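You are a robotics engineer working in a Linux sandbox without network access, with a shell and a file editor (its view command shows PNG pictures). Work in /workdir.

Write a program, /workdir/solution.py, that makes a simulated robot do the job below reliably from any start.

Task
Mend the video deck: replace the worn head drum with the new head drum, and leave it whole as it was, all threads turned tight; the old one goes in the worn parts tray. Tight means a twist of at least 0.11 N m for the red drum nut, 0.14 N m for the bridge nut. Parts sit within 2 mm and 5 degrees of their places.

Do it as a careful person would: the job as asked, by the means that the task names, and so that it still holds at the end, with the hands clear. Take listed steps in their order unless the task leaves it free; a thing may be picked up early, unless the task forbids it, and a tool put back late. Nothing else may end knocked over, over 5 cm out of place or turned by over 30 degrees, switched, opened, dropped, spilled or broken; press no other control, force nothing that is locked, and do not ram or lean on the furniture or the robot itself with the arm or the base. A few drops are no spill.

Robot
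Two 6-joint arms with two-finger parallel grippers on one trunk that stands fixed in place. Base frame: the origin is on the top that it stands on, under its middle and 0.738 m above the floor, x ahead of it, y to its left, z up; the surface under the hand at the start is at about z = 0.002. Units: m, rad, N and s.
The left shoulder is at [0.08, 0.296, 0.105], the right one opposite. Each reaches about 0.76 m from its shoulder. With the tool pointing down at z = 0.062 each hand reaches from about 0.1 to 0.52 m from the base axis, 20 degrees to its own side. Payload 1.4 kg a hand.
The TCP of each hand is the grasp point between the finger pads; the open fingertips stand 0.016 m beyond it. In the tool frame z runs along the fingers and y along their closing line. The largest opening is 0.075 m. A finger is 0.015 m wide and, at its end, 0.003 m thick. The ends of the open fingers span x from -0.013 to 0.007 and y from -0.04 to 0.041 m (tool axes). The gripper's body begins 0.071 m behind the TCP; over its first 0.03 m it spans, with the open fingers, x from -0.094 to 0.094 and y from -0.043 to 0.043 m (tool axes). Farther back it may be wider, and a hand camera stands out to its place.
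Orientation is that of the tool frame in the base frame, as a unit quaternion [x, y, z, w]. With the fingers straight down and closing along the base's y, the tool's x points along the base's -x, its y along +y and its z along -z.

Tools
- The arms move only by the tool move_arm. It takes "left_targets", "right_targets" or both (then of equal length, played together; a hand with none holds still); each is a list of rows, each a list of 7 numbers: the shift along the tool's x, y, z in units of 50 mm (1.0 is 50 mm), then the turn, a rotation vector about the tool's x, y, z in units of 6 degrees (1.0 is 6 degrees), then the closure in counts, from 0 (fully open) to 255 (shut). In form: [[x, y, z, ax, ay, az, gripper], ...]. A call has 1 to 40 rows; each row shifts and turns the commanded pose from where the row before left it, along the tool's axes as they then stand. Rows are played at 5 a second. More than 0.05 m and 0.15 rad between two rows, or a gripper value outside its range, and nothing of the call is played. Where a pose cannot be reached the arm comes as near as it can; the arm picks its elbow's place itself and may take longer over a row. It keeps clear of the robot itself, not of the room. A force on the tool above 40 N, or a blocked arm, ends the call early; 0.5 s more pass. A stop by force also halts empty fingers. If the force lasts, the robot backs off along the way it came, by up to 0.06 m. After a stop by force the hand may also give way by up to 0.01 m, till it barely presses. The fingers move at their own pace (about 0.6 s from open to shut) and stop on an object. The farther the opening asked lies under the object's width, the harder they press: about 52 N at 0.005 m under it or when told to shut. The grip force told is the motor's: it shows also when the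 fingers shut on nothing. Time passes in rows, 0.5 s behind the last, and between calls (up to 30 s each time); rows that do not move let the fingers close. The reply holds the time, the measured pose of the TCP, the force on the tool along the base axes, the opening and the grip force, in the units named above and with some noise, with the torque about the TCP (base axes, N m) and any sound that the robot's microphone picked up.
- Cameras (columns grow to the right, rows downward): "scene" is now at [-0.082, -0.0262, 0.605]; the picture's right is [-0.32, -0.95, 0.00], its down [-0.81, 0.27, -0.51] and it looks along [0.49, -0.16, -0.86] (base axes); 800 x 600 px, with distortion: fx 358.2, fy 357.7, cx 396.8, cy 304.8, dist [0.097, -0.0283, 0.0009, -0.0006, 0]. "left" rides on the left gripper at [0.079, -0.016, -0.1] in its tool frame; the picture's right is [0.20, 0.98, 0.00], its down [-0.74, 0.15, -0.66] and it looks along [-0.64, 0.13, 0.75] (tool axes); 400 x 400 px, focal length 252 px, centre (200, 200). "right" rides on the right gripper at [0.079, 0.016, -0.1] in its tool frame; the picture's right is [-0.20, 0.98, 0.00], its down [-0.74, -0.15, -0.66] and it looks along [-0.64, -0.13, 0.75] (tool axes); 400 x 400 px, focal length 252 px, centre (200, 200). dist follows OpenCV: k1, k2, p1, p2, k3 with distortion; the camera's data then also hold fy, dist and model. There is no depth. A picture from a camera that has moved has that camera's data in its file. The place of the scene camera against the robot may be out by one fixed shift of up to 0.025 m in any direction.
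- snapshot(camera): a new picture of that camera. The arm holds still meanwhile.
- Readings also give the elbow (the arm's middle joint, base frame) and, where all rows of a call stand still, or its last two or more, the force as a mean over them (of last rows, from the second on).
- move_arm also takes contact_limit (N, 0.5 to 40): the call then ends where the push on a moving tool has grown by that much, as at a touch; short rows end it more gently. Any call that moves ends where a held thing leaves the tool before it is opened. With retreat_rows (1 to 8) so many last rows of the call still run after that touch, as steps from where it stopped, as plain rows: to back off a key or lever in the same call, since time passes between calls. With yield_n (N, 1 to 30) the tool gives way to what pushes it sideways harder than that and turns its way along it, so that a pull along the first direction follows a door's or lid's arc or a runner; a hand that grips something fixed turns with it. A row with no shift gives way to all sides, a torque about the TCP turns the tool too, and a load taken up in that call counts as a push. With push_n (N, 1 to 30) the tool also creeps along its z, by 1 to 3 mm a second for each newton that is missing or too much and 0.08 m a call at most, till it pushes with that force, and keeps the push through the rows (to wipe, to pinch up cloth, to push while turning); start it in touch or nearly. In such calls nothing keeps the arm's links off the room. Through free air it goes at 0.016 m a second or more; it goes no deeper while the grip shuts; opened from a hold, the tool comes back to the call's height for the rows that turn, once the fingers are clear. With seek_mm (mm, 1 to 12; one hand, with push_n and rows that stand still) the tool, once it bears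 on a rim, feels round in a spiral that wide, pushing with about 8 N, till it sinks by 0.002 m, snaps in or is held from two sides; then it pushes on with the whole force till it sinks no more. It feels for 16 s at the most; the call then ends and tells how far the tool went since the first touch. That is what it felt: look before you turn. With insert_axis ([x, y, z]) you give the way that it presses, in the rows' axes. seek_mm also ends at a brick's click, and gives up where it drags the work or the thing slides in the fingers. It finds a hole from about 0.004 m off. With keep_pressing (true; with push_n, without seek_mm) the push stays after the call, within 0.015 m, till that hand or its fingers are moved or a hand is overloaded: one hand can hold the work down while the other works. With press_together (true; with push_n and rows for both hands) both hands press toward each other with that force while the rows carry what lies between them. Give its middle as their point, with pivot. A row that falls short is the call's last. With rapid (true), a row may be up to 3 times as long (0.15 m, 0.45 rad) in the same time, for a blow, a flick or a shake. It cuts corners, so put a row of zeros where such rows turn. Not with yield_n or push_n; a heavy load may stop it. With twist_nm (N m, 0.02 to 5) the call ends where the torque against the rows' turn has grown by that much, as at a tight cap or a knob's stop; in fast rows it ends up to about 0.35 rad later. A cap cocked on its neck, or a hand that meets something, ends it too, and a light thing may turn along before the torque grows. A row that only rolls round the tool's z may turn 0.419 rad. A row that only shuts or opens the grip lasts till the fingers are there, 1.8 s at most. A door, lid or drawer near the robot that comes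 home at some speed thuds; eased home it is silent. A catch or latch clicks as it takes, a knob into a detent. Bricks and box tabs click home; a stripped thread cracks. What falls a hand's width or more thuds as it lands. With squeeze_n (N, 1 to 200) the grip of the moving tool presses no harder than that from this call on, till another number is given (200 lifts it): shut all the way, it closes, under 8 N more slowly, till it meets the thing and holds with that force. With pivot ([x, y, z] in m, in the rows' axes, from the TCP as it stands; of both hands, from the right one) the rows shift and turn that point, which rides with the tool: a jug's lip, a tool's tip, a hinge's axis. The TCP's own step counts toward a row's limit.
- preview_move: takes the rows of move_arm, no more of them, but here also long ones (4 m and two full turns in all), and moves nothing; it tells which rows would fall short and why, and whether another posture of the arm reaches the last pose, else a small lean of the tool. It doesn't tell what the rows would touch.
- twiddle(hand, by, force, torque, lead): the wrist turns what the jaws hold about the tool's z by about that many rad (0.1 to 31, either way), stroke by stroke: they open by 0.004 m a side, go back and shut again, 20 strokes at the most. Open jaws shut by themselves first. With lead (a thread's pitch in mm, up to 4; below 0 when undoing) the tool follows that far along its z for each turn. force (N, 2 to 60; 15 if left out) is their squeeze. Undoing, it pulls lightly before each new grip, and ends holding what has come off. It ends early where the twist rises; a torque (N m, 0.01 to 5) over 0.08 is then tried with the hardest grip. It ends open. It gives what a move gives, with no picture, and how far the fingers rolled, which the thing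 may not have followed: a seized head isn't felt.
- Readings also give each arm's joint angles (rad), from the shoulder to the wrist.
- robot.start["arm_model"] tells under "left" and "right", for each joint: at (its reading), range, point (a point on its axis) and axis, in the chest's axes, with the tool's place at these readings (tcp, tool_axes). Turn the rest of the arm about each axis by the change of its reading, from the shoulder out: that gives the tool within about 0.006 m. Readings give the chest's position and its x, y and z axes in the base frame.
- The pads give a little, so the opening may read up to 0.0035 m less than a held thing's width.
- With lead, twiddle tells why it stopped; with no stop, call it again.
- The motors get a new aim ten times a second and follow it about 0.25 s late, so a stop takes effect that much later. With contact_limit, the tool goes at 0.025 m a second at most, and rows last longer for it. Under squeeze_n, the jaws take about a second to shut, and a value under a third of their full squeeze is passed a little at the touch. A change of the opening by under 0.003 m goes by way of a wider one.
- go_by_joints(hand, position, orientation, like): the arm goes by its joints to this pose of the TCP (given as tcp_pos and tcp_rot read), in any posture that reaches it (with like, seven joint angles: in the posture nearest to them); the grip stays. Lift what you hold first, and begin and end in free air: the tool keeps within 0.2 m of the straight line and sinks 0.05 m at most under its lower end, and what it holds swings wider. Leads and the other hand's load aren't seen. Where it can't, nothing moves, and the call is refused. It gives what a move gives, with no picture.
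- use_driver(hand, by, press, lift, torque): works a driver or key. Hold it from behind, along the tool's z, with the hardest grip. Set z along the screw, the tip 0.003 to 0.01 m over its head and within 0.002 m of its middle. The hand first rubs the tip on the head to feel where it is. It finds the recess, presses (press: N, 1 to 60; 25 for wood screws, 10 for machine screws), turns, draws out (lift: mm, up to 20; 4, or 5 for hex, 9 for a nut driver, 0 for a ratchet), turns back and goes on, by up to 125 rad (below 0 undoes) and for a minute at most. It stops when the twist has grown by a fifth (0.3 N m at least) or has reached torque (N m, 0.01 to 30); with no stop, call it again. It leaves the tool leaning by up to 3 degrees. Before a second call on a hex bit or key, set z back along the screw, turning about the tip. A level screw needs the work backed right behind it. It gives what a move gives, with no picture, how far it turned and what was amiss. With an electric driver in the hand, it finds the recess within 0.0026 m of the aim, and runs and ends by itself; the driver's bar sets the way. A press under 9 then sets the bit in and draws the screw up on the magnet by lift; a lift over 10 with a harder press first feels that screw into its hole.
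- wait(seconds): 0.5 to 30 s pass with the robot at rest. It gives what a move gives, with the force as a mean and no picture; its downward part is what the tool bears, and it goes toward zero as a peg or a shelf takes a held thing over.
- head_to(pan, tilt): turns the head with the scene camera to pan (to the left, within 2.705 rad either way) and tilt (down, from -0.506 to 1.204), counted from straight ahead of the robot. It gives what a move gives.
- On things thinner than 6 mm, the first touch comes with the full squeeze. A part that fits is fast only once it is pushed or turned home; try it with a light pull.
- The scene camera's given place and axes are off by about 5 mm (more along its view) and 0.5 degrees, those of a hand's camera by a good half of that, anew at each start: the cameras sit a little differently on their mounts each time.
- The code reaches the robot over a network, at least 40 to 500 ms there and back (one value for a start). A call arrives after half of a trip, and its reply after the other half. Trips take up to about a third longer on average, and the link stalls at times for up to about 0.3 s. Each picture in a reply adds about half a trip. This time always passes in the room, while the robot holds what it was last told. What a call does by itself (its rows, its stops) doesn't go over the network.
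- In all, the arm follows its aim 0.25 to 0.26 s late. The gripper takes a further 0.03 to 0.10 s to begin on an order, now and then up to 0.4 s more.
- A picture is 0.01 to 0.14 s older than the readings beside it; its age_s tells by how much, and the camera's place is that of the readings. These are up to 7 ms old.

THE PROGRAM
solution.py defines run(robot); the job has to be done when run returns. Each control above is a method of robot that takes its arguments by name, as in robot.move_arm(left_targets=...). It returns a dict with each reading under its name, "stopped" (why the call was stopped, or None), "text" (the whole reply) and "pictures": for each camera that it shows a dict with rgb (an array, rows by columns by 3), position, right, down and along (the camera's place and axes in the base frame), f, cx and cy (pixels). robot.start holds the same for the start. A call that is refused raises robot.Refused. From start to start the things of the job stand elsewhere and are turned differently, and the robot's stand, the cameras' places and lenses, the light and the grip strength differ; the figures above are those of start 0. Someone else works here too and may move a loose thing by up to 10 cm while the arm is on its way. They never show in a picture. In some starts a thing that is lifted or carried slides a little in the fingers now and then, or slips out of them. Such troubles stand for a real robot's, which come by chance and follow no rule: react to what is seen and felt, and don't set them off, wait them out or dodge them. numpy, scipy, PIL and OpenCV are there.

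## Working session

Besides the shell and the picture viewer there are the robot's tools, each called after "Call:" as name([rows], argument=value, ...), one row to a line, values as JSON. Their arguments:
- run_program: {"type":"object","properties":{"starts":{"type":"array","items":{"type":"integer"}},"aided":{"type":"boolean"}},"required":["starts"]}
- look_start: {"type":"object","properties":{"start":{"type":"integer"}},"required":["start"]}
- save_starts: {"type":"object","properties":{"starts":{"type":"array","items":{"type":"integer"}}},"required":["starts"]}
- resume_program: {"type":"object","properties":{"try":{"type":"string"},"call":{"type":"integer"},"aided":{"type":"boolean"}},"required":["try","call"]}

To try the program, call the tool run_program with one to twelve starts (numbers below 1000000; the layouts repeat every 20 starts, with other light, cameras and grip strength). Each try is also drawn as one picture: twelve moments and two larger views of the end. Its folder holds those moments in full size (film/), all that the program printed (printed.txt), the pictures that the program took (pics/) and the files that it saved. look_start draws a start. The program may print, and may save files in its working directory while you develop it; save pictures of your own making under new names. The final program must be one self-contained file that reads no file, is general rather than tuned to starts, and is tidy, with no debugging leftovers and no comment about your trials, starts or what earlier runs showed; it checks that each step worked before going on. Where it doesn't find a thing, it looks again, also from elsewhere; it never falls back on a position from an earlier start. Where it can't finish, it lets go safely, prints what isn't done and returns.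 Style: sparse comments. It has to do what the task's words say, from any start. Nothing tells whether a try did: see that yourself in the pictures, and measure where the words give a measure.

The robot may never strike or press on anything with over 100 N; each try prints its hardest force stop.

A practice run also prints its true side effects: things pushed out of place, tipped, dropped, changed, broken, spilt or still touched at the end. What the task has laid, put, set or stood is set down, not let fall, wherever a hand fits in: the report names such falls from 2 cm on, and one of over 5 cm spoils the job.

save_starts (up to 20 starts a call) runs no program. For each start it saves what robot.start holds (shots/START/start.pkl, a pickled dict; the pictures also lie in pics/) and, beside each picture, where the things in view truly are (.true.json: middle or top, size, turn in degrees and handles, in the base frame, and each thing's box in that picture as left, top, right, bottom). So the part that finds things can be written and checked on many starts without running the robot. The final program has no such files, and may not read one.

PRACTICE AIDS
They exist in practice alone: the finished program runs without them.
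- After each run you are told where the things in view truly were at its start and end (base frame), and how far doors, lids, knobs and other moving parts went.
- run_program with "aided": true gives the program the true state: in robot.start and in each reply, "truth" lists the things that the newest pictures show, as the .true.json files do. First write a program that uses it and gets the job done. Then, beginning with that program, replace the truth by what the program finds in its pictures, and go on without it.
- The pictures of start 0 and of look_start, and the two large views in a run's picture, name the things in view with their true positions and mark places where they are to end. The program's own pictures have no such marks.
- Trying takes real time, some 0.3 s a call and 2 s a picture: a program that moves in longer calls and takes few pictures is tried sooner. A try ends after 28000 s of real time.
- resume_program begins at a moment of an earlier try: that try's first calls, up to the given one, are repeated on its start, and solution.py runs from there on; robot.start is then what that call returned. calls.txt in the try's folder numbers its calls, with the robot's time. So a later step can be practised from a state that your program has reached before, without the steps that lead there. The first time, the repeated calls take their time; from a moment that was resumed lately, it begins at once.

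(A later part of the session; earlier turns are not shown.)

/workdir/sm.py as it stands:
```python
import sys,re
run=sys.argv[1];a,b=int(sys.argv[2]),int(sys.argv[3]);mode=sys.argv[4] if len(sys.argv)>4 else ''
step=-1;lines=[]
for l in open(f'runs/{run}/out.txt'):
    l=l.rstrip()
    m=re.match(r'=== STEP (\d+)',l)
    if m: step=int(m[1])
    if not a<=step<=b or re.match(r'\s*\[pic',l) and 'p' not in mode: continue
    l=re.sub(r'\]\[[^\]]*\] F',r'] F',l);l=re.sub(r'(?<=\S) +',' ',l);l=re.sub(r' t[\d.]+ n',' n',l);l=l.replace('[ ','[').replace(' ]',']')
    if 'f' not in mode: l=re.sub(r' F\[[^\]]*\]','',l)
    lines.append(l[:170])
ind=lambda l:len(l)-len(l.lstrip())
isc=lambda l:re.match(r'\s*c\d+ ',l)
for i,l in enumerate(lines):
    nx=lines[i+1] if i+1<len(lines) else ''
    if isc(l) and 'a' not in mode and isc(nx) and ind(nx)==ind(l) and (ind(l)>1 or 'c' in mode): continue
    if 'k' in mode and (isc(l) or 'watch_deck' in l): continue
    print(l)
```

View /workdir/v/a.png

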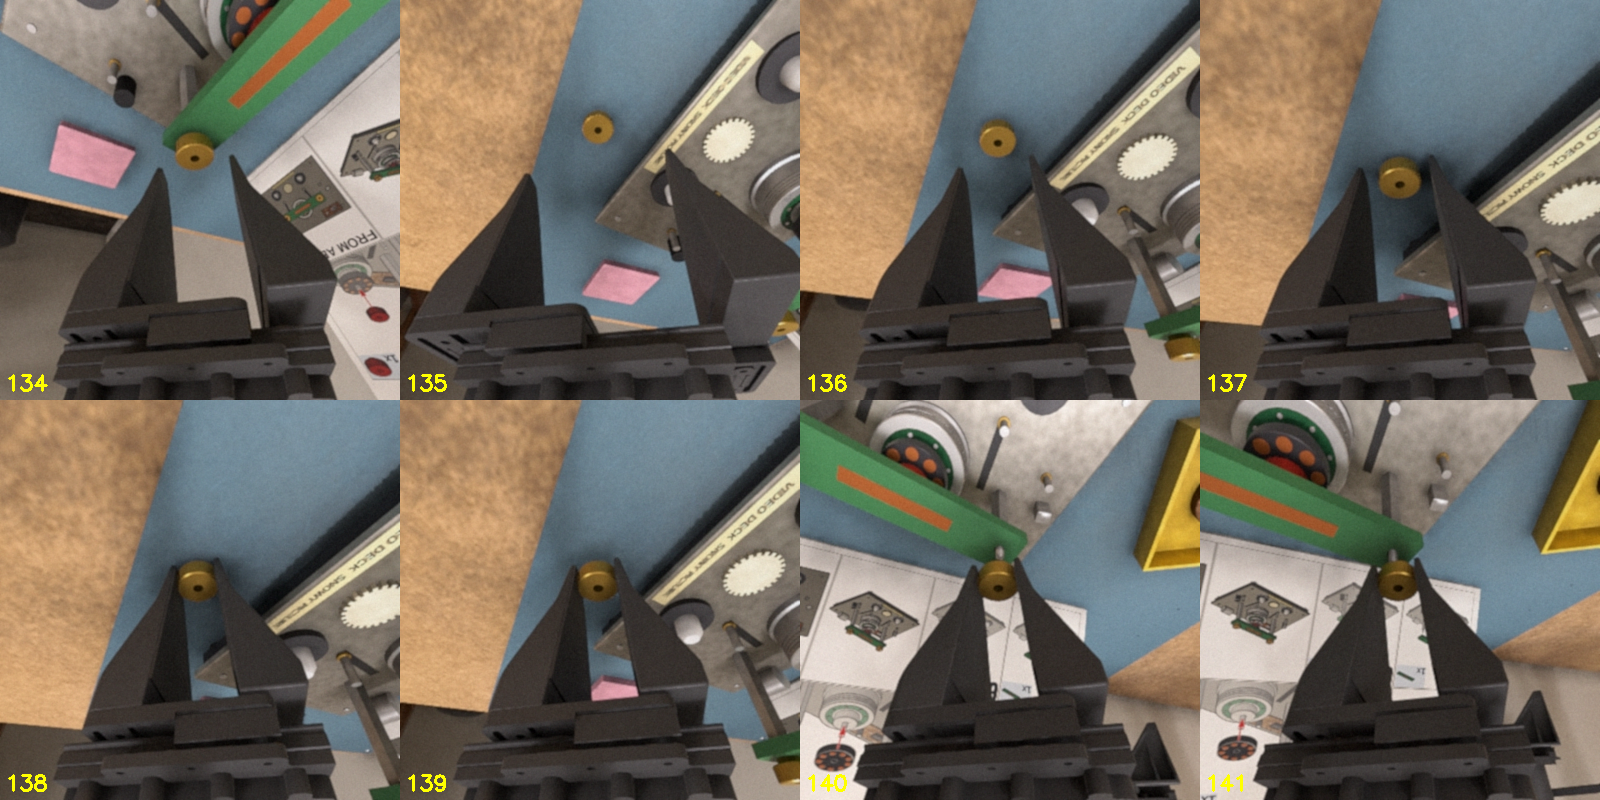

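```bash
cd /workdir; python3 sm.py 018_start5 7 7 paf | awk '/^recover/{exit} 1' | cut -c1-150 | tail -14; echo ....;  python3 sm.py 018_start5 9 9 pc | awk '/^recover/{exit} 1' | tail -22 | cut -c1-150; echo ....; python3 sm.py 018_start6 7 7 paf | awk '/c311 /,/^pick/' | cut -c1-170; echo ....; python3 sm.py 018_start1 8 8 pa | awk '/^insert/,/^recover/' | cut -c1-150
```

```text
 c253 n1 deck[230.6 135.8 14.1] h15.3 l38.8 lag[1.6 -4.4 16.7] F[-3.2, -1.3, 3.5] Mz0.1 w75.0
 c254 n1 deck[230.4 135.7 14.2] h15.3 l38.8 lag[1.5 -4.6 16.8] F[-0.6, -2.1, 3.9] Mz0.12 w75.0
 c255 n1 deck[230.4 135.7 14.1] h15.3 l38.8 lag[1.4 -4.9 16.7] F[-0.2, -1.9, 4.4] Mz0.12 w75.0
 c256 n1 deck[230.6 135.7 13.6] h15.3 l38.7 lag[1.4 -5.3 16.3] F[-14.6, 0.5, 2.4] Mz0.12 w75.0
 c257 n1 deck[230.6 135.9 14.] h15.3 l38.7 lag[1.5 -5.5 16.7] F[-5.3, -1.3, 3.3] Mz0.12 w75.0
 c258 n1 deck[230.6 135.9 14.] h15.3 l38.7 lag[1.5 -5.5 16.7] F[-5.0, -1.4, 3.0] Mz0.13 w75.0
 c259 n1 deck[230.4 135.8 14.2] h15.3 l38.7 lag[1.5 -5.7 16.9] F[-5.0, -0.7, 2.9] Mz0.14 w75.0
 c260 n1 deck[230.5 135.7 14.] h15.3 l38.7 lag[1.4 -6. 16.7] F[-1.6, -1.9, 4.0] Mz0.15 w75.0
 c261 n1 deck[230.6 135.9 14.] h14.5 l38.8 lag[1.6 -6.1 16.6] F[-2.7, -1.0, 4.4] Mz0.07 w75.0
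 c262 n1 deck[230.9 136.3 14.] h15.0 l38.8 lag[2.3 -6.4 16.5] F[-6.2, -0.6, 2.5] Mz0.02 w75.0
 c263 n1 deck[230.9 136.3 14.2] h14.8 l38.9 lag[2.9 -6.7 16.8] F[-3.1, -0.8, 2.5] Mz0.04 w75.0
 c264 n1 deck[231.1 135.9 14.7] h15.1 l39.1 lag[3.3 -7.3 17.2] F[9.3, -2.1, 5.2] Mz0.09 w75.0
 c265 n1 deck[227.7 139.6 13.8] h15.9 l39.5 lag[4.2 -2.5 16.3] F[-4.5, 1.2, 2.0] Mz0.04 w0.0
 !! MISHAP the fingers missed the new head drum call 265
....
  check_grip True [0.54, 0.47, 0.52, 0.62, 0.68, 0.75] [3.4 0.5 15.5] [158.9 -10. -114.3]
  watch_deck [0.87, 0.88] deck [425.7 -242.8 0.4] -53.36 res [-0.3 0.2 -0.3] -0.02
 c522 n1 deck[-3.1 32.1 91.1] h70.5 l24.9 lag[7.8 1.1 21.5] Mz-0.01 w22.8
 stir 4
  c523 n17 deck[-3.5 32.6 91.1] h70.7 l25.4 lag[7.9 1.7 21.5] Mz0.0 w22.8
 c529 n19 deck[12.4 40.8 86.5] h-49.4 l30.5 lag[22.5 -13.6 32.7] Mz0.08 w22.8
  c530 n7 deck[3. 37.9 95.] h-50.0 l27.2 lag[14.3 -8.2 10.2] Mz-0.01 w22.8
 comes_away True
 c531 n19 deck[-8.5 25.8 88.5] h70.7 l23.6 lag[-0.5 1.7 0.9] Mz0.0 w22.8
 align drum nut 11
  [pic 95 call 532]
  check_grip False [0.33, 0.21, 0.24, 0.18, 0.21, 0.24] [3.4 0.5 15.5] [158.9 -10. -114.3]
  park drum nut
   choose_spot [384. -411. 1.] [0. 0. -22.7]
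   c533 n16 deck[111.5 -129.4 27.9] h41.1 l23.3 lag[1.6 -0.3 2.7] Mz-0.01 w22.8
   [pic 96 call 534]
   check_grip False [0.14, 0.07, 0.11, 0.12, 0.22, 0.32] [3.4 0.5 15.5] [158.9 -10. -114.3]
   set_down drum nut
    c543 n4 deck[109.7 -130.7 40.2] h41.0 l22.9 lag[-0.7 0.4 -2.7] Mz-0.01 w38.7
    [pic 97 call 544]
    sight drum nut True [0.81] guess [385.1 -411.6 6.3] -> [383.3 -411.9 6.3] [-0. 0. -22.8]
  !! MISHAP the drum nut lies askew in the fingers call 544
....
....
insert rotor
 c365 n20 deck[-0.3 26.4 132.8] h-59.9 l0.6 lag[1.3 0.5 -2.5] Mz0.02 w40.9
 align rotor 21
  [pic 84 call 366]
  check_grip True [0.89] [-2.8 -0.1 16.5] [179.4 -0.9 -179.9]
  watch_deck [0.88, 0.88] deck [394.8 -251. 0.8] -59.72 res [0.2 0.2 0.2] 0.02
  c367 n6 deck[1.2 25.9 92.8] h-59.9 l0.6 lag[1.3 -0.7 -2.] Mz-0.03 w40.9
  c368 n1 deck[0.7 25.1 94.] h-59.6 l0.6 lag[1.3 -1.3 -2.5] Mz-0.02 w40.9
  c369 n1 deck[0.2 24.9 93.9] h-59.6 l0.6 lag[1.2 -1.6 -3.3] Mz-0.01 w40.9
  c370 n1 deck[0.1 24.9 94.2] h-59.4 l0.7 lag[0.8 -1.8 -3.7] Mz-0.02 w40.9
  c371 n1 deck[-0.3 25. 94.3] h-59.2 l0.7 lag[0.4 -1.6 -4.1] Mz-0.02 w40.9
  c372 n1 deck[0.3 25.8 96.1] h-59.2 l0.9 lag[1.1 -1.5 -2.6] Mz-0.02 w40.9
  c373 n1 deck[0.1 25.9 95.8] h-59.4 l0.9 lag[1.6 -1.3 -1.6] Mz0.04 w40.9
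  [pic 85 call 374]
  check_grip True [0.93] [-3.2 -0.1 17.] [179.6 -0.2 -179.7]
  watch_deck [0.88, 0.88] deck [394.8 -250.8 0.8] -59.71 res [-0.2 0.5 0.] 0.06
  c375 n1 deck[-1.5 25.4 96.6] h-59.1 l0.5 lag[0.8 -0.7 -1.] Mz-0.03 w40.9
  c376 n1 deck[-0.7 25.8 97.] h-59.2 l0.6 lag[1.5 -0.5 0.9] Mz-0.02 w40.9
  c377 n1 deck[-0.7 24.3 92.8] h-59.2 l0.3 lag[0.8 -0.9 -1.6] Mz-0.03 w40.9
  c378 n1 deck[-1.1 24.6 93.7] h-59.1 l0.3 lag[0.2 -0.7 -2.6] Mz0.01 w40.9
  c379 n1 deck[-0.4 25.1 95.4] h-59.2 l0.3 lag[0.5 -1.1 -2.] Mz0.0 w40.9
  [pic 86 call 380]
  check_grip True [0.9] [-3.5 -0.1 17.4] [179.8 0.3 -179.7]
  watch_deck [0.88, 0.88] deck [394.8 -250.9 0.8] -59.72 res [-0.1 -0.4 -0.2] -0.05
 c381 n1 deck[-0.2 26.5 94.9] h-59.2 l0.7 lag[1.7 -0.6 1.1] Mz-0.02 w40.9
 c382 n1 deck[-0.1 26.6 91.7] h-59.2 l0.7 lag[1.7 -0.7 1.4] Mz-0.01 w40.9
 c383 n1 deck[-0.2 26.7 91.2] h-59.1 l0.7 lag[1.8 -0.6 4.4] Mz-0.03 w40.9
 c384 n1 deck[0.5 26.3 90.9] h-59.3 l1.1 lag[1.7 -1.4 7.7] Mz-0.01 w40.9
 stir 2.5
  c385 n17 deck[-0.5 26.5 91.2] h-59.2 l1.2 lag[1.4 -0.4 8.] Mz0.05 w40.9
 c386 n1 deck[-0.6 26.6 90.8] h-59.2 l1.6 lag[1.4 -0.3 11.2] Mz0.01 w40.9
 c387 n1 deck[-0.7 26.6 90.6] h-59.2 l1.9 lag[1.3 -0.1 14.6] Mz0.03 w40.9
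 c388 n1 deck[-0.8 26.7 90.1] h-59.1 l2.2 lag[1.2 -0.1 17.7] Mz0.01 w40.9
 stir 4
  c389 n17 deck[-1.4 27. 89.9] h-59.1 l2.1 lag[1.1 0.5 17.5] Mz0.03 w40.9
 c390 n1 deck[-1.3 26.9 89.7] h-59.1 l2.2 lag[1.2 0.4 20.8] Mz-0.02 w40.9
 c391 n1 deck[-1.6 27. 89.3] h-59.1 l2.5 lag[1.1 0.6 24.] Mz-0.01 w40.9
 c392 n1 deck[-1.7 27. 89.2] h-59.1 l2.8 lag[1. 0.8 27.5] Mz0.0 w40.9
 !! MISHAP the rotor does not go on call 392
recover
insert rotor
 c401 n3 deck[-0.3 25.5 135.8] h-59.5 l0.3 lag[0.4 0.1 0.7] Mz-0.02 w40.9
 align rotor 21
  [pic 87 call 402]
  check_grip True [0.86] [-3.3 -0.3 16.8] [179.2 -0.1 179.9]
  watch_deck [0.88, 0.88] deck [394.9 -251. 0.8] -59.73 res [0.4 -0.7 0.] -0.08
  c403 n6 deck[0.7 25.7 93.2] h-59.9 l0.2 lag[0.7 0.1 -1.9] Mz-0.03 w40.9
  c404 n1 deck[0.2 25.4 93.2] h-59.9 l0.3 lag[0.8 0.4 -3.2] Mz0.01 w40.9
  c405 n1 deck[0.4 25.2 93.7] h-59.9 l0.3 lag[0.8 0.5 -4.1] Mz-0.02 w40.9
  c406 n1 deck[0.2 24.7 93.9] h-59.5 l0.2 lag[0.3 0.5 -5.] Mz0.01 w40.9
  c407 n1 deck[1.1 25.4 96.1] h-59.8 l0.4 lag[0.9 0.1 -3.6] Mz0.01 w40.9
  c408 n1 deck[0.5 25.7 96.6] h-59.7 l0.5 lag[1.4 0.3 -1.9] Mz0.01 w40.9
  c409 n1 deck[0.5 24.7 94.7] h-59.7 l0.4 lag[1. -0. -2.2] Mz0.01 w40.9
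  [pic 88 call 410]
  check_grip True [0.92] [-3.5 -0.2 17.1] [179.3 0.5 179.6]
  watch_deck [0.89, 0.89] deck [394.9 -251.2 0.8] -59.75 res [0.1 -0.6 0.1] -0.12
 c411 n1 deck[0.1 25.3 91.8] h-59.7 l0.6 lag[1.2 0.5 -1.6] Mz0.02 w40.9
 c412 n1 deck[0.3 24.1 87.9] h-59.8 l0.5 lag[0.4 -0.3 -2.] Mz-0.04 w40.9
 c413 n1 deck[-0.1 24.1 85.2] h-59.7 l0.4 lag[0.2 0.1 -1.2] Mz-0.01 w40.9
 c414 n1 deck[0. 24.1 81.8] h-59.8 l0.4 lag[0.2 0. -1.1] Mz0.03 w40.9
 c415 n1 deck[-0. 24.3 78.5] h-59.7 l0.4 lag[0.3 0.1 -0.9] Mz0.02 w40.9
 c416 n1 deck[0.1 24.2 74.7] h-59.8 l0.5 lag[0.3 -0. -1.2] Mz0.0 w40.9
 c417 n1 deck[0.3 24.1 73.9] h-59.8 l0.6 lag[0.3 -0.3 1.5] Mz0.01 w40.9
 c418 n1 deck[0.3 24.1 73.5] h-59.8 l0.9 lag[0.3 -0.2 4.8] Mz0.01 w40.9
 c419 n1 deck[0.2 24.2 73.2] h-59.8 l1.3 lag[0.3 -0.1 8.6] Mz0.0 w40.9
 c420 n3 deck[-0.4 24.2 75.] h-59.8 l1.2 lag[-0.1 0.4 1.] Mz-0.01 w40.9
 c421 n1 deck[0.1 24.1 74.2] h-59.8 l1.0 lag[0.1 -0.2 0.1] Mz0.05 w57.9
check_seated rotor
 c422 n3 deck[0.8 25. 96.4] h-59.8 l1.0 lag[1.2 -0.3 0.3] Mz-0.03 w57.9
  [pic 89 call 423]
  watch_deck [0.9, 0.9] deck [394.8 -251.3 0.8] -59.76 res [-0. -0.4 -0.4] -0.09
 sight_seated rotor [0.43, 0.85, 0.83, 0.83, 0.48] h 0.40 [-0.2 0.3 0.] [-0.6 0. 0.1]
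```

```bash
cd /workdir; python3 sm.py 018_start5 7 7 pc | head -44 | cut -c1-150; echo ....; python3 sm.py 018_start6 7 8 paf | awk '/c30[6-9] /,/^recover/' | head -40| cut -c1-170; python3 sm.py 018_start5 9 9 pk | grep -B1 "check_grip\|carry" | head -12
```

```text
=== STEP 7 fit the new head drum call 238 t 615.8 real 943
pick new head drum
 c239 n1 deck[-251.4 -78. 42.3] h74.2 l0.3 lag[0.1 -1.3 -3.9] Mz0.05 w75.0
 locate new head drum
  c240 n27 deck[146.9 42.3 114.1] h86.1 l10.5 lag[-0.1 -0.2 4.3] Mz0.01 w75.0
  [pic 45 call 241]
  sight new head drum True [0.9] guess [673.4 -343.3 2.] -> [673.9 -345.2 1.3] [0.4 -1.7 0.2]
 choose_grasp 36 [666. -347.3 16.6] [-179.9 37.8 -164.7]
 c265 n1 deck[227.7 139.6 13.8] h15.9 l39.5 lag[4.2 -2.5 16.3] Mz0.04 w0.0
 !! MISHAP the fingers missed the new head drum call 265
recover
 c269 n12 deck[232. 134.8 151.1] h14.9 l49.1 lag[0.1 -2. 1.7] Mz0.01 w14.1
pick new head drum
 c270 n1 deck[230.9 136.2 151.8] h14.9 l49.2 lag[0.6 -0.3 2.3] Mz0.03 w75.0
 locate new head drum
  c271 n20 deck[149.4 41.3 115.1] h85.6 l10.9 lag[0.5 -1.3 5.2] Mz-0.04 w75.0
  [pic 46 call 272]
  sight new head drum False [0.0, 0.13, 0.18, 0.16, 0.17, 0.16, 0.16, 0.14, 0.14] guess [673.9 -345.2 1.3] ->
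  c273 n4 deck[149.1 42.8 166.2] h85.6 l17.3 lag[1.7 -0.2 -3.4] Mz0.01 w75.0
  [pic 47 call 274]
  candidates new head drum [array([752.2, -317.3, 4.])]
  c275 n5 deck[132.1 55. 113.6] h88.4 l10.4 lag[0.1 -2.9 3.7] Mz-0.01 w75.0
  [pic 48 call 276]
  sight new head drum True [0.89, 0.13, 0.17, 0.11, 0.11, 0.05, 0.04, 0.03, 0.88] guess [752.2 -317.3 4.] -> [754.6 -315. 2.4] [0.6 -1.1 -0.]
 choose_grasp 54 [745.4 -315.1 15.1] [179. 55. 179.2]
 c300 n1 deck[254.1 219.5 20.5] h0.3 l55.2 lag[-2.9 -9.8 22.2] Mz0.28 w60.3
  [pic 49 call 301]
 carry new head drum [0.38] [12.1 0. 19.4] [-179.7 -54.1 -179.4]
 c302 n4 deck[250.6 222.1 22.2] h0.3 l55.6 lag[-3.2 -5.5 -5.7] Mz-0.03 w60.3
 [pic 50 call 303]
 check_grip False [0.4, 0.12, 0.17, 0.2, 0.14, 0.14] [12.1 0. 19.4] [-179.7 -54.1 -179.4]
park new head drum
 choose_spot [366. -519. 7.5] [-0.1 12.1 24.1]
 c304 n25 deck[185. -212.2 41.1] h24.5 l41.4 lag[-2. -0.9 0.1] Mz-0.01 w60.3
 [pic 51 call 305]
 check_grip False [0.32, 0.17, 0.22, 0.3, 0.17, 0.18] [12.1 0. 19.4] [-179.7 -54.1 -179.4]
 set_down new head drum
  c315 n4 deck[184.4 -209.6 50.9] h24.7 l41.9 lag[-0.2 1.2 -2.5] Mz-0.02 w75.0
pick new head drum
 c316 n1 deck[184.4 -209.6 50.9] h24.7 l41.9 lag[-0.2 1.2 -2.5] Mz-0.02 w75.0
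 locate new head drum
  c317 n20 deck[188.3 -215.1 78.4] h-35.7 l0.9 lag[-0.6 -2.6 3.5] Mz0.01 w75.0
  [pic 52 call 318]
  sight new head drum True [0.92] guess [368.1 -519.5 1.2] -> [368.8 -518.1 1.7] [-0.4 0.3 24.3]
....
  c306 n16 deck[172.6 -122.2 74.8] h-21.9 l0.1 lag[0.3 -0.1 0.4] F[4.8, -2.5, 1.7] Mz-0.03 w75.0
  [pic 63 call 307]
  sight rotor True [0.92] guess [429.1 -447.5 3.4] -> [429.8 -448.1 3.4] [-1. 0.1 38.6]
 choose_grasp 0 [427.4 -445.9 20.8] [-179.8 1. 138.5]
 c308 n1 deck[172.1 -122. 74.1] h-21.8 l0.0 lag[0.1 0.4 -0.3] F[2.5, -0.3, 0.6] Mz0.0 w58.3
 c309 n11 deck[173.6 -121.2 45.6] h-41.5 l1.2 lag[1. 0.6 2.3] F[-4.5, 2.3, -1.3] Mz-0.05 w58.3
 [pic 64 call 310]
 sight rotor True [0.89] guess [429.8 -448.1 3.4] -> [429.5 -448.2 3.4] [-0.5 -0.7 -41.3]
 c311 n6 deck[173.5 -121.1 14.4] h-41.4 l1.2 lag[1.2 0.7 3.2] F[1.1, -1.2, 0.4] Mz-0.01 w58.3
 c312 n1 deck[173.2 -122.1 12.3] h-41.5 l1.1 lag[1.4 0.7 3.8] F[-0.7, -0.3, 2.2] Mz-0.06 w58.3
 [pic 65 call 313]
 sight rotor True [0.88] guess [429.5 -448.2 3.4] -> [429.6 -448.3 3.1] [-0.8 0.3 -41.6]
 c314 n1 deck[172.8 -122.9 11.1] h-41.4 l0.9 lag[0.6 0.3 2.5] F[1.6, -1.0, 1.0] Mz0.01 w40.5
  [pic 66 call 315]
 carry rotor [0.88] [-2.7 -0.2 17.4] [179.6 -1.2 -179.7]
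 c316 n4 deck[171.6 -123. 31.9] h-41.3 l0.6 lag[-0.2 1. -6.7] F[-0.7, 0.1, -1.3] Mz0.01 w40.5
 [pic 67 call 317]
 check_grip True [0.9] [-2.7 -0.2 17.3] [179.7 -1.2 -179.5]
insert rotor
 >> stopped in row 8 (right hand): the held thing left the tool; the commanded pose is now the measured one
 c318 n14 deck[139.1 -72.8 144.4] h-41.1 l5.0 lag[0. 0. 0.] F[-7.1, 2.2, -4.4] Mz-0.06 w0.0
 !! MISHAP the arm stopped: stopped in row 8 (right hand): the held thing left the tool; the commanded pose is now the measured one call 318
recover
  [pic 79 call 430]
 carry drum nut [0.87] [-2.5 -0.1 18.5] [177.1 -1.5 -116.1]
 [pic 80 call 432]
 check_grip True [0.72, 0.39, 0.52, 1.0, 0.89, 0.54] [-3.9 -0.3 21.] [177. -1.5 -116.1]
--
  [pic 81 call 434]
  check_grip True [0.71, 0.38, 0.59, 0.71, 1.0, 0.52] [0.5 0.1 16.9] [168.1 -5.8 -115.6]
  [pic 82 call 436]
  check_grip True [0.7, 0.35, 0.59, 0.69, 0.93, 0.59] [1.1 0.3 16.1] [168.1 -5.8 -115.6]
  [pic 83 call 442]
  check_grip True [0.7, 0.42, 0.59, 0.66, 0.93, 0.5] [1. 0.2 16.2] [168.1 -5.8 -115.6]
  [pic 84 call 446]
```

```bash
cd /workdir && ls && wc -l src/* && cat mk.sh && cat src/a_vision.py
```

```text
arm0.py
arm1.py
ba0.py
ba1.py
ba2.py
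ba3.py
ba4.py
ba5.py
c0.pkl
dv.py
e1.py
e10.py
e11.py
e12.py
e13.py
e2.py
e3.py
e4.py
e5.py
e6.py
e7.py
e8.py
e9.py
ed.py
f0.py
f1.py
f2.py
fp.json
it1.pkl
k1.pkl
k1.py
k2.py
k3.py
kin.py
lib0.py
m0.py
m1.py
main.py
mk.sh
old_solution.py
p0.json
p1.json
p2.json
p3.json
pics
pv.py
runs
shots
sm.py
solution.py
src
start0
summ.py
t1.py
t2.py
t3.py
t4.py
t5.py
t6.py
t7.py
t8.py
t9.py
tl.py
v
vis0.py
vw.py
x0.py
  439 src/a_vision.py
  277 src/b_arm.py
  663 src/c_job.py
   96 src/dev.py
 1475 total
#!/bin/bash
# usage: mk.sh final | mk.sh "RESUME=None;LAST=99" [extra.py]
cd /workdir; cat src/a_vision.py src/b_arm.py src/c_job.py > main.py
if [ "$1" = final ]; then cp main.py solution.py; else ( cat main.py src/dev.py; echo "RESUME=None;LAST=99;SKIP=();TRIES=4"; echo "$1"; shift; cat "$@" /dev/null ) > solution.py; fi
python3 -c "import solution"
"""Swap the head drum of a video deck, using the right arm.

Lengths are in mm and poses are 4x4 matrices in the base frame. Things are found
by fitting edge models to pictures. The deck also serves as the gauge against
which the readings of the soft arm are corrected.
"""
import copy
from collections import namedtuple
from functools import partial

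import cv2
import numpy as np
from scipy.spatial.transform import Rotation

UP = np.array([0.0, 0.0, 1.0])
ARM_AXIS = np.array([60.0, -300.0, 0.0])
PINCH = np.array([-3.0, 0.0, 9.0])  # the point between the pads, in the tool frame
SAFE_HEIGHT = 155
PITCH = 0.8
THREAD_LENGTH = 5.0
SQUEEZE = 35


class Mishap(Exception):
    """A step went wrong in a way that another go may put right."""


# ---------------------------------------------------------------- geometry

def frame(turn=np.eye(3), place=(0, 0, 0)):
    pose = np.eye(4)
    pose[:3, :3], pose[:3, 3] = turn, place
    return pose


def rot(vector):
    return cv2.Rodrigues(np.array(vector, float))[0]


def rz(degrees):
    return rot(UP * np.radians(degrees))


def rotvec(turn):
    return Rotation.from_matrix(turn).as_rotvec()


def inv(pose):
    return frame(pose[:3, :3].T, -pose[:3, :3].T @ pose[:3, 3])


def apply(pose, points):
    return np.asarray(points) @ pose[:3, :3].T + pose[:3, 3]


def unit(vectors):
    return vectors / np.maximum(np.linalg.norm(vectors, axis=-1, keepdims=True), 1e-9)


def shift(pose, by):
    return frame(pose[:3, :3], pose[:3, 3] + by)


def about(point, vector):
    turn = rot(vector)
    return frame(turn, point - turn @ point)


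def twist(x):
    return frame(rot(x[3:]), x[:3])


def untwist(pose):
    return np.r_[pose[:3, 3], rotvec(pose[:3, :3])]


def wrap(degrees):
    return (degrees + 180) % 360 - 180


def heading(pose):
    return np.degrees(np.arctan2(-pose[0, 1], pose[1, 1]))


def tilt(pose):
    return np.degrees(np.arccos(np.clip(pose[2, 2], -1, 1)))


def level(pose, height):
    return frame(rz(heading(pose)), [pose[0, 3], pose[1, 3], height])


def apart(a, b):
    return np.hypot(*(a[:2, 3] - b[:2, 3]))


def azimuth(points):
    offset = np.asarray(points) - ARM_AXIS
    return np.degrees(np.arctan2(offset[..., 1], offset[..., 0]))


def radius(points):
    return np.linalg.norm((np.asarray(points) - ARM_AXIS)[..., :2], axis=-1)


def polar(degrees, distance, height):
    return ARM_AXIS + rz(degrees) @ [distance, 0, height]


def hand(point, yaw, lean=0):
    """Tool pose with the pinch at a point, the fingers leaning forward from straight down."""
    turn = rz(yaw) @ rot([0, np.radians(180 - lean), 0])
    return frame(turn, np.asarray(point, float) - turn @ PINCH)


def lattice(span, step):
    ticks = np.arange(-(span // step), span // step + 1) * step
    return np.array([(x, y, 0.0) for x in ticks for y in ticks])


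# ---------------------------------------------------------------- edge models

# A tint weighs the step in red, green and blue from outside an edge to inside it.
DARK, LIGHT, ANY = (-1 / 3,) * 3, (1 / 3,) * 3, (0, 0, 0)
YELLOW, WARM, RED, ORANGE = (0.5, 0.5, -1), (0.7, 0, -0.7), (1, -0.5, -0.5), (0.7, -0.7, 0)
GREEN, NOT_GREEN = (-0.5, 1, -0.5), (0.5, -1, 0.5)

Edges = namedtuple('Edges', 'points along outward tints')
Fit = namedtuple('Fit', 'pose share cov')


class Solid:
    """An upright cylinder (size: radius) or box (size: half sides). Without a tint it only hides."""

    def __init__(self, x, y, low, high, size, tint=None, count=12, yaw=0, rim=None):
        self.pose = frame(rz(yaw), (x, y, 0))
        self.low, self.high, self.size = low, high, np.array(size, float)
        self.tint, self.count, self.rim = tint, count, rim
        self.opaque = high - low > 1.5

    def ring(self):
        if self.size.ndim == 0:
            angles = np.arange(self.count) * 2 * np.pi / self.count
            outward = np.c_[np.cos(angles), np.sin(angles), 0 * angles]
            return outward * self.size, outward
        points, outward = [], []
        for axis, count in enumerate(np.broadcast_to(self.count, 2)):
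            for normal in np.eye(3)[1 - axis] * [[-1], [1]]:
                steps = (np.arange(count) + 0.5) / count * 2 - 1
                points += [normal + step * np.eye(3)[axis] for step in steps]
                outward += [normal] * count
        return np.array(points) * [*self.size, 0], np.array(outward)

    def flanks(self, eye):
        if self.size.ndim == 0:
            opening = np.arccos(min(self.size / (np.hypot(*eye[:2]) + 1e-6), 1))
            angles = np.arctan2(eye[1], eye[0]) + np.array([-opening, opening])
            outward = np.c_[np.cos(angles), np.sin(angles), 0 * angles][:2 if opening > 0.6 else 0]
            return outward * self.size, outward
        outward = np.array([[1, 1, 0], [1, -1, 0], [-1, 1, 0], [-1, -1, 0.0]])
        corners = outward * [*self.size, 0]
        facing = (eye - corners) * outward > 0
        seen = facing[:, 0] != facing[:, 1]
        return corners[seen], outward[seen]

    def edges(self, eye):
        """The outline as seen from eye; with rim, the whole upper rim in place of the foot."""
        eye = apply(inv(self.pose), eye)
        points, outward = self.ring()
        near = ((eye - points) * outward).sum(1) > 0
        heights = np.where(near & (self.rim is None), self.low, self.high)
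        found = [(points + np.outer(heights, UP), np.cross(UP, outward), outward)]
        if self.high - self.low > 4:
            points, outward = self.flanks(eye)
            for height in np.linspace(self.low, self.high, 9)[1::2]:
                found.append((points + UP * height, 0 * points + UP, outward))
        points, along, outward = map(np.vstack, zip(*found))
        back = self.pose[:3, :3].T
        return Edges(apply(self.pose, points), along @ back, outward @ back, 0 * points + self.tint)

    def hides(self, eye, points, pad=0.7):
        eye = apply(inv(self.pose), eye)
        rays = apply(inv(self.pose), points) - eye
        rays[np.abs(rays) < 1e-9] = 1e-9
        spans = [np.array([[self.low - eye[2]], [self.high + pad - eye[2]]]) / rays[:, 2]]
        sides = np.array([[-1], [1]])
        if self.size.ndim == 0:
            a, b = (rays[:, :2] ** 2).sum(1), rays[:, :2] @ eye[:2]
            c = eye[:2] @ eye[:2] - (self.size + pad) ** 2
            spans.append((sides * np.sqrt(np.maximum(b * b - a * c, 0)) - b) / a)
        else:
            spans += [(sides * (self.size[k] + pad) - eye[k]) / rays[:, k] for k in (0, 1)]
        enter, leave = np.min(spans, 1).max(0), np.max(spans, 1).min(0)
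        ahead = enter < 1 - (3 * pad + 0.5) / np.linalg.norm(rays, axis=1)
        return (enter < leave) & (leave > 0) & ahead & (points[:, 2] < self.high - 0.1)

    def gap(self, points):
        """Distance of points from the solid, taken as reaching down to the table."""
        local = apply(inv(self.pose), points)
        if self.size.ndim == 0:
            beside = np.linalg.norm(local[..., :2], axis=-1) - self.size
        else:
            beside = (np.abs(local[..., :2]) - self.size).max(-1)
        return np.maximum(beside, local[..., 2] - self.high)

    def hull(self):
        points = self.ring()[0]
        return apply(self.pose, np.vstack([points + UP * self.low, points + UP * self.high]))

    def placed(self, pose, tinted):
        other = copy.copy(self)
        other.pose = level(pose, 0) @ self.pose
        other.low, other.high = self.low + pose[2, 3], self.high + pose[2, 3]
        other.tint = self.tint if tinted else None
        return other


class Strand:
    """A straight edge of something dark."""
    opaque, tint = False, DARK

    def __init__(self, start, end, outward, count):
        points = np.linspace(start, end, 2 * count + 1)[1::2]
        self.line = Edges(points, *(0 * points + row for row in (unit(end - start), outward, DARK)))

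    def edges(self, eye):
        return self.line


def pick_rows(edges, rows):
    return Edges(*(column[rows] for column in edges))


def outline(model, eye):
    found = [(piece, piece.edges(eye)) for piece in model if piece.tint is not None]
    edges = Edges(*map(np.vstack, zip(*(edges for _, edges in found))))
    hidden = np.zeros(len(edges.points), bool)
    for solid in model:
        if solid.opaque:
            own = np.concatenate([[piece is solid] * len(e.points) for piece, e in found])
            hidden |= solid.hides(eye, edges.points) & ~own
    return pick_rows(edges, ~hidden)


def deck_model():
    model = [Solid(0, 0, 25.5, 25.5, (120, 90), WARM, (30, 22)),
             Solid(-74, 71.5, 28, 28, (26, 11.5), WARM, (12, 6)),
             Solid(102, -8, 26.8, 46.3, 7.8, DARK, 20),
             Solid(0, 25, 22, 44, 33), Solid(0, 25, 44, 84, 3),
             Solid(-100, 12, 22, 40, (6, 6)), Solid(95, 68, 22, 44, (14, 12))]
    for side in (-1, 1):
        model += [Solid(50 * side, -56, 26.7, 31.2, 18.9, DARK, 36), Solid(50 * side, -56, 27, 44, 8),
                  Solid(43.1 * side, 2.8, 26.5, 26.5, (25.15, 3.4), DARK, (12, 2), yaw=82 * side),
                  Solid(64 * side, 25, 22, 91, 7.5), Solid(64 * side, 25, 91, 111, 2.5)]
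        model += [Solid(104 * side, y, 27.5, 28.5, 2.3, LIGHT, 8) for y in (-74, 74)]
    for x, y in (40, -22), (-40, -22), (-88, -8), (92, -22):
        model += [Solid(x, y, 28.5, 30, 4.6, YELLOW), Solid(x, y, 27, 45, 2.5)]
    return model


def bridge_model():
    return [Solid(0, 0, 3.4, 12.3, (76.9, 15), GREEN, (30, 7)),
            Solid(0, 0, 12.6, 12.6, (30.2, 4.2), ORANGE, (15, 2)),
            Solid(-64, 0, 12.3, 12.3, 3.2, DARK), Solid(64, 0, 12.3, 12.3, 3.2, DARK)]


def bridge_nut_model():
    return [Solid(0, 0, 4.2, 14, 10.9, WARM, 32), Solid(0, 0, 14, 14, 2.7, DARK)]


def drum_nut_model():
    return [Solid(0, 0, 5.1, 14, 12, RED, 32), Solid(0, 0, 14, 14, 3.2, DARK)]


def rotor_model():
    magnets = [Solid(*(rz(angle) @ [15.7, 0, 0])[:2], 10.2, 10.2, 3.3, WARM, 8) for angle in range(0, 360, 40)]
    return [Solid(0, 0, 0.9, 10, 21, ANY, 48), Solid(0, 0, 10, 10, 3.2, DARK, 16)] + magnets


def drum_model():
    return [Solid(0, 0, 0, 11.5, 31.1, ANY, 40, rim=True), Solid(0, 0, 12, 21.9, 13.9, ANY, 28, rim=True),
            Solid(0, 0, 12.65, 12.65, 24, GREEN, 48), Solid(0, 0, 12.65, 12.65, 16.9, NOT_GREEN, 32),
            Solid(0, 0, 22.5, 22.5, 3.2, DARK, 16)]


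def tray_model():
    return [Solid(0, 0, 0, 30, (65, 65), YELLOW, 20), Solid(0, 0, 30, 30, (60, 60), DARK, 12)]


def finger_corners(opening):
    """Each finger's outline in the tool frame, from its outer root round the tip to its inner root."""
    left = [(5.7, -22.6, -48.4), (5.1, -7.5, -11.3), (5.1, -2.5, 15.7),
            (3.4, -0.4, 16.8), (-7.9, 0.0, 14.8), (-42.9, -2.0, -24.6)]
    right = [(4.5, 23.1, -49.1), (4.3, 7.6, -11.4), (4.1, 2.7, 16.7),
             (4.1, 0.0, 15.3), (-8.2, -0.6, 12.0), (-43.2, 1.4, -24.3)]
    spread = np.array([0, opening / 2, 0])
    return left - spread, right + spread


def finger_model(opening):
    model = []
    for corners, side in zip(finger_corners(opening), (-1, 1)):
        outward = [(0, side, 0)] * 2 + [UP] + [(0, -side, 0)] * 2
        model += map(Strand, corners, corners[1:], outward, (16, 16, 2, 6, 24))
    return model


# ---------------------------------------------------------------- pictures

class View:
    """A picture without distortion, its camera's pose and the mask of what is not hidden in it."""

    def __init__(self, picture):
        image = picture['rgb']
        self.focal, self.middle = picture['f'], np.array([picture['cx'], picture['cy']]) - 0.5
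        if 'dist' in picture:
            lens, plain = (np.array([[self.focal, 0, self.middle[0]], [0, fy, self.middle[1]], [0, 0, 1]])
                           for fy in (picture['fy'], self.focal))
            image = cv2.undistort(image, lens, np.array(picture['dist'], float), None, plain)
        axes = Rotation.from_matrix(np.c_[picture['right'], picture['down'], picture['along']])
        self.pose = frame(axes.as_matrix(), np.array(picture['position']) * 1000)
        self.image = image.astype(np.float32)
        self.free = np.pad(np.ones(np.subtract(image.shape[:2], 6), bool), 3)
        self.slopes = None

    def pixels(self, points):
        local = (points - self.pose[:3, 3]) @ self.pose[:3, :3]
        return self.middle + self.focal * local[..., :2] / np.maximum(local[..., 2:], 1.0)

    def sample(self, layer, pixels):
        index = np.rint(pixels).astype(int)
        return layer[index[..., 1].clip(0, layer.shape[0] - 1), index[..., 0].clip(0, layer.shape[1] - 1)]

    def cover(self, polygon):
        mask = cv2.fillPoly(np.zeros(self.free.shape, np.uint8), [np.rint(polygon).astype(np.int32)], 1)
        self.free &= cv2.dilate(mask, cv2.getStructuringElement(cv2.MORPH_ELLIPSE, (7, 7))) == 0
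        self.slopes = None

    def cover_thing(self, model, pose):
        points = apply(pose, np.vstack([solid.hull() for solid in model]))
        self.cover(cv2.convexHull(self.pixels(points).astype(np.float32)))

    def contrast(self):
        """Relative slope of each colour along the columns and the rows."""
        if self.slopes is None:
            smooth = cv2.GaussianBlur(self.image, (0, 0), 1.5)
            brightness = cv2.GaussianBlur(self.image, (0, 0), 3) + 12
            slopes = [cv2.Sobel(smooth, -1, *order, ksize=1) / brightness for order in ((1, 0), (0, 1))]
            self.slopes = -1.5 * np.concatenate(slopes, 2) * self.free[..., None]
        return self.slopes

    def project(self, model, pose):
        """The model's visible edges with their pixels and outward normals."""
        edges = outline(model, apply(inv(pose), self.pose[:3, 3]))
        pixels = self.pixels(apply(pose, edges.points))
        along, outward = (self.pixels(apply(pose, edges.points + 0.1 * way)) - pixels
                          for way in (edges.along, edges.outward))
        normals = unit(along)[:, ::-1] * [-1, 1]
        return edges, pixels, normals * np.sign((outward * normals).sum(1, keepdims=True))

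    def probe(self, pixels, normals, tints, reach):
        """Offset and strength of the likeliest edge along each normal."""
        offsets = np.arange(-reach - 3, reach + 3.1, 0.5)
        lines = pixels[:, None] + offsets[:, None] * normals[:, None]
        aside = normals[:, None, ::-1] * [-0.8, 0.8]
        profile = np.mean([cv2.remap(self.image, (lines + k * aside).astype(np.float32), None, cv2.INTER_LINEAR,
                                     borderMode=cv2.BORDER_REPLICATE) for k in (-1, 0, 1)], 0)
        profile = cv2.GaussianBlur(profile, (5, 1), 1.0)
        steps, offsets = profile[:, :-4] - profile[:, 4:], offsets[2:-2]
        brightness = cv2.blur(profile, (13, 1))[:, 2:-2] + 12
        relative, untinted = steps / brightness, ~tints.any(1, keepdims=True)
        answer = np.where(untinted, 0.6 * np.linalg.norm(relative, axis=2), (relative * tints[:, None]).sum(2))
        peaks = (answer >= np.roll(answer, 1, 1)) & (answer > np.roll(answer, -1, 1)) & (np.abs(offsets) <= reach)
        rows, last = np.arange(len(pixels)), len(offsets) - 2
        best = np.argmax(peaks * answer * np.exp(-0.85 * (offsets / reach) ** 2), 1).clip(1, last)
        tints = np.where(untinted, 0.6 * unit(relative[rows, best]), tints)
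        answer = (steps * (tints / brightness[rows, best])[:, None]).sum(2)
        around = np.array([[-1], [0], [1]])
        for _ in range(2):
            best = (best + np.argmax(answer[rows, best + around], 0) - 1).clip(1, last)
        a, b, c = answer[rows, best + around]
        found = offsets[best] + 0.25 * np.clip((a - c) / np.minimum(a - 2 * b + c, -1e-6), -1, 1)
        return found, b * (np.abs(found) <= reach)

    def track(self, model, prior, spread, reaches=(6, 4, 2, 2), centre=(0, 0, 0)):
        """Fit a model near a prior pose. spread is the prior's deviation in mm and rad about centre."""
        info, x, pivot = np.diag(1 / np.square(spread)), np.zeros(6), frame(place=centre)

        def pose(x):
            return prior @ pivot @ twist(x) @ inv(pivot)

        for reach in reaches:
            edges, pixels, normals = self.project(model, pose(x))
            seen = self.sample(self.free, pixels)
            if seen.sum() < 12:
                return Fit(prior, 0.0, None)
            edges, pixels, normals = pick_rows(edges, seen), pixels[seen], normals[seen]
            offsets, strengths = self.probe(pixels, normals, edges.tints, reach)
            goals, trust = (pixels * normals).sum(1) + offsets, np.clip((strengths - 0.04) / 0.15, 0, 1)

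            def miss(x):
                return goals - (self.pixels(apply(pose(x), edges.points)) * normals).sum(1)

            for _ in range(4):
                error = miss(x)
                slope = np.array([(error - miss(x + d)) / d.sum() for d in np.diag([0.01] * 3 + [1e-4] * 3)])
                weighted = slope * trust / (1 + (4 * error / reach) ** 2) ** 2 / (reach / 2) ** 2
                normal = weighted @ slope.T + info
                x = x + np.linalg.solve(normal, weighted @ error - info @ x)
        agreeing = ((np.abs(error) < 1) & (trust > 0.3)).sum()
        return Fit(pose(x), agreeing / max(seen.sum(), 0.35 * len(seen)), np.linalg.inv(normal))

    def match(self, model, around, span, turns=(0,)):
        """Score and pose where the model fits best when slid and turned over the table."""
        slides = lattice(span, 2 * np.linalg.norm(around[:3, 3] - self.pose[:3, 3]) / self.focal)
        best = (0.0, around)
        for turn in turns:
            pose = around @ frame(rz(turn))
            edges, _, normals = self.project(model, pose)
            rows = np.flatnonzero(edges.tints.any(1))
            rows = rows[::len(rows) // 150 + 1]
            weights = (normals[rows, :, None] * edges.tints[rows, None]).reshape(-1, 6).astype(np.float32)
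            slopes = self.sample(self.contrast(), self.pixels(apply(pose, edges.points[rows]) + slides[:, None]))
            scores = np.clip(np.einsum('spc,pc->sp', slopes, weights) / 0.12, -0.3, 1).mean(1)
            if scores.max() > best[0]:
                best = (scores.max(), shift(pose, slides[scores.argmax()]))
        return best

    def search(self, model, height, turns, places):
        """Matches in tiles round the given places, the best first."""
        found = [self.match(model, frame(place=[*place[:2], height]), 52, turns) for place in places
                 if self.sample(self.free, self.pixels(place + lattice(50, 50))).any()]
        return sorted(found, key=lambda match: -match[0])

    def saturation(self, points):
        colours = self.sample(self.image, self.pixels(points))
        return np.median(np.ptp(colours, axis=1) / (colours.max(1) + 1))
```

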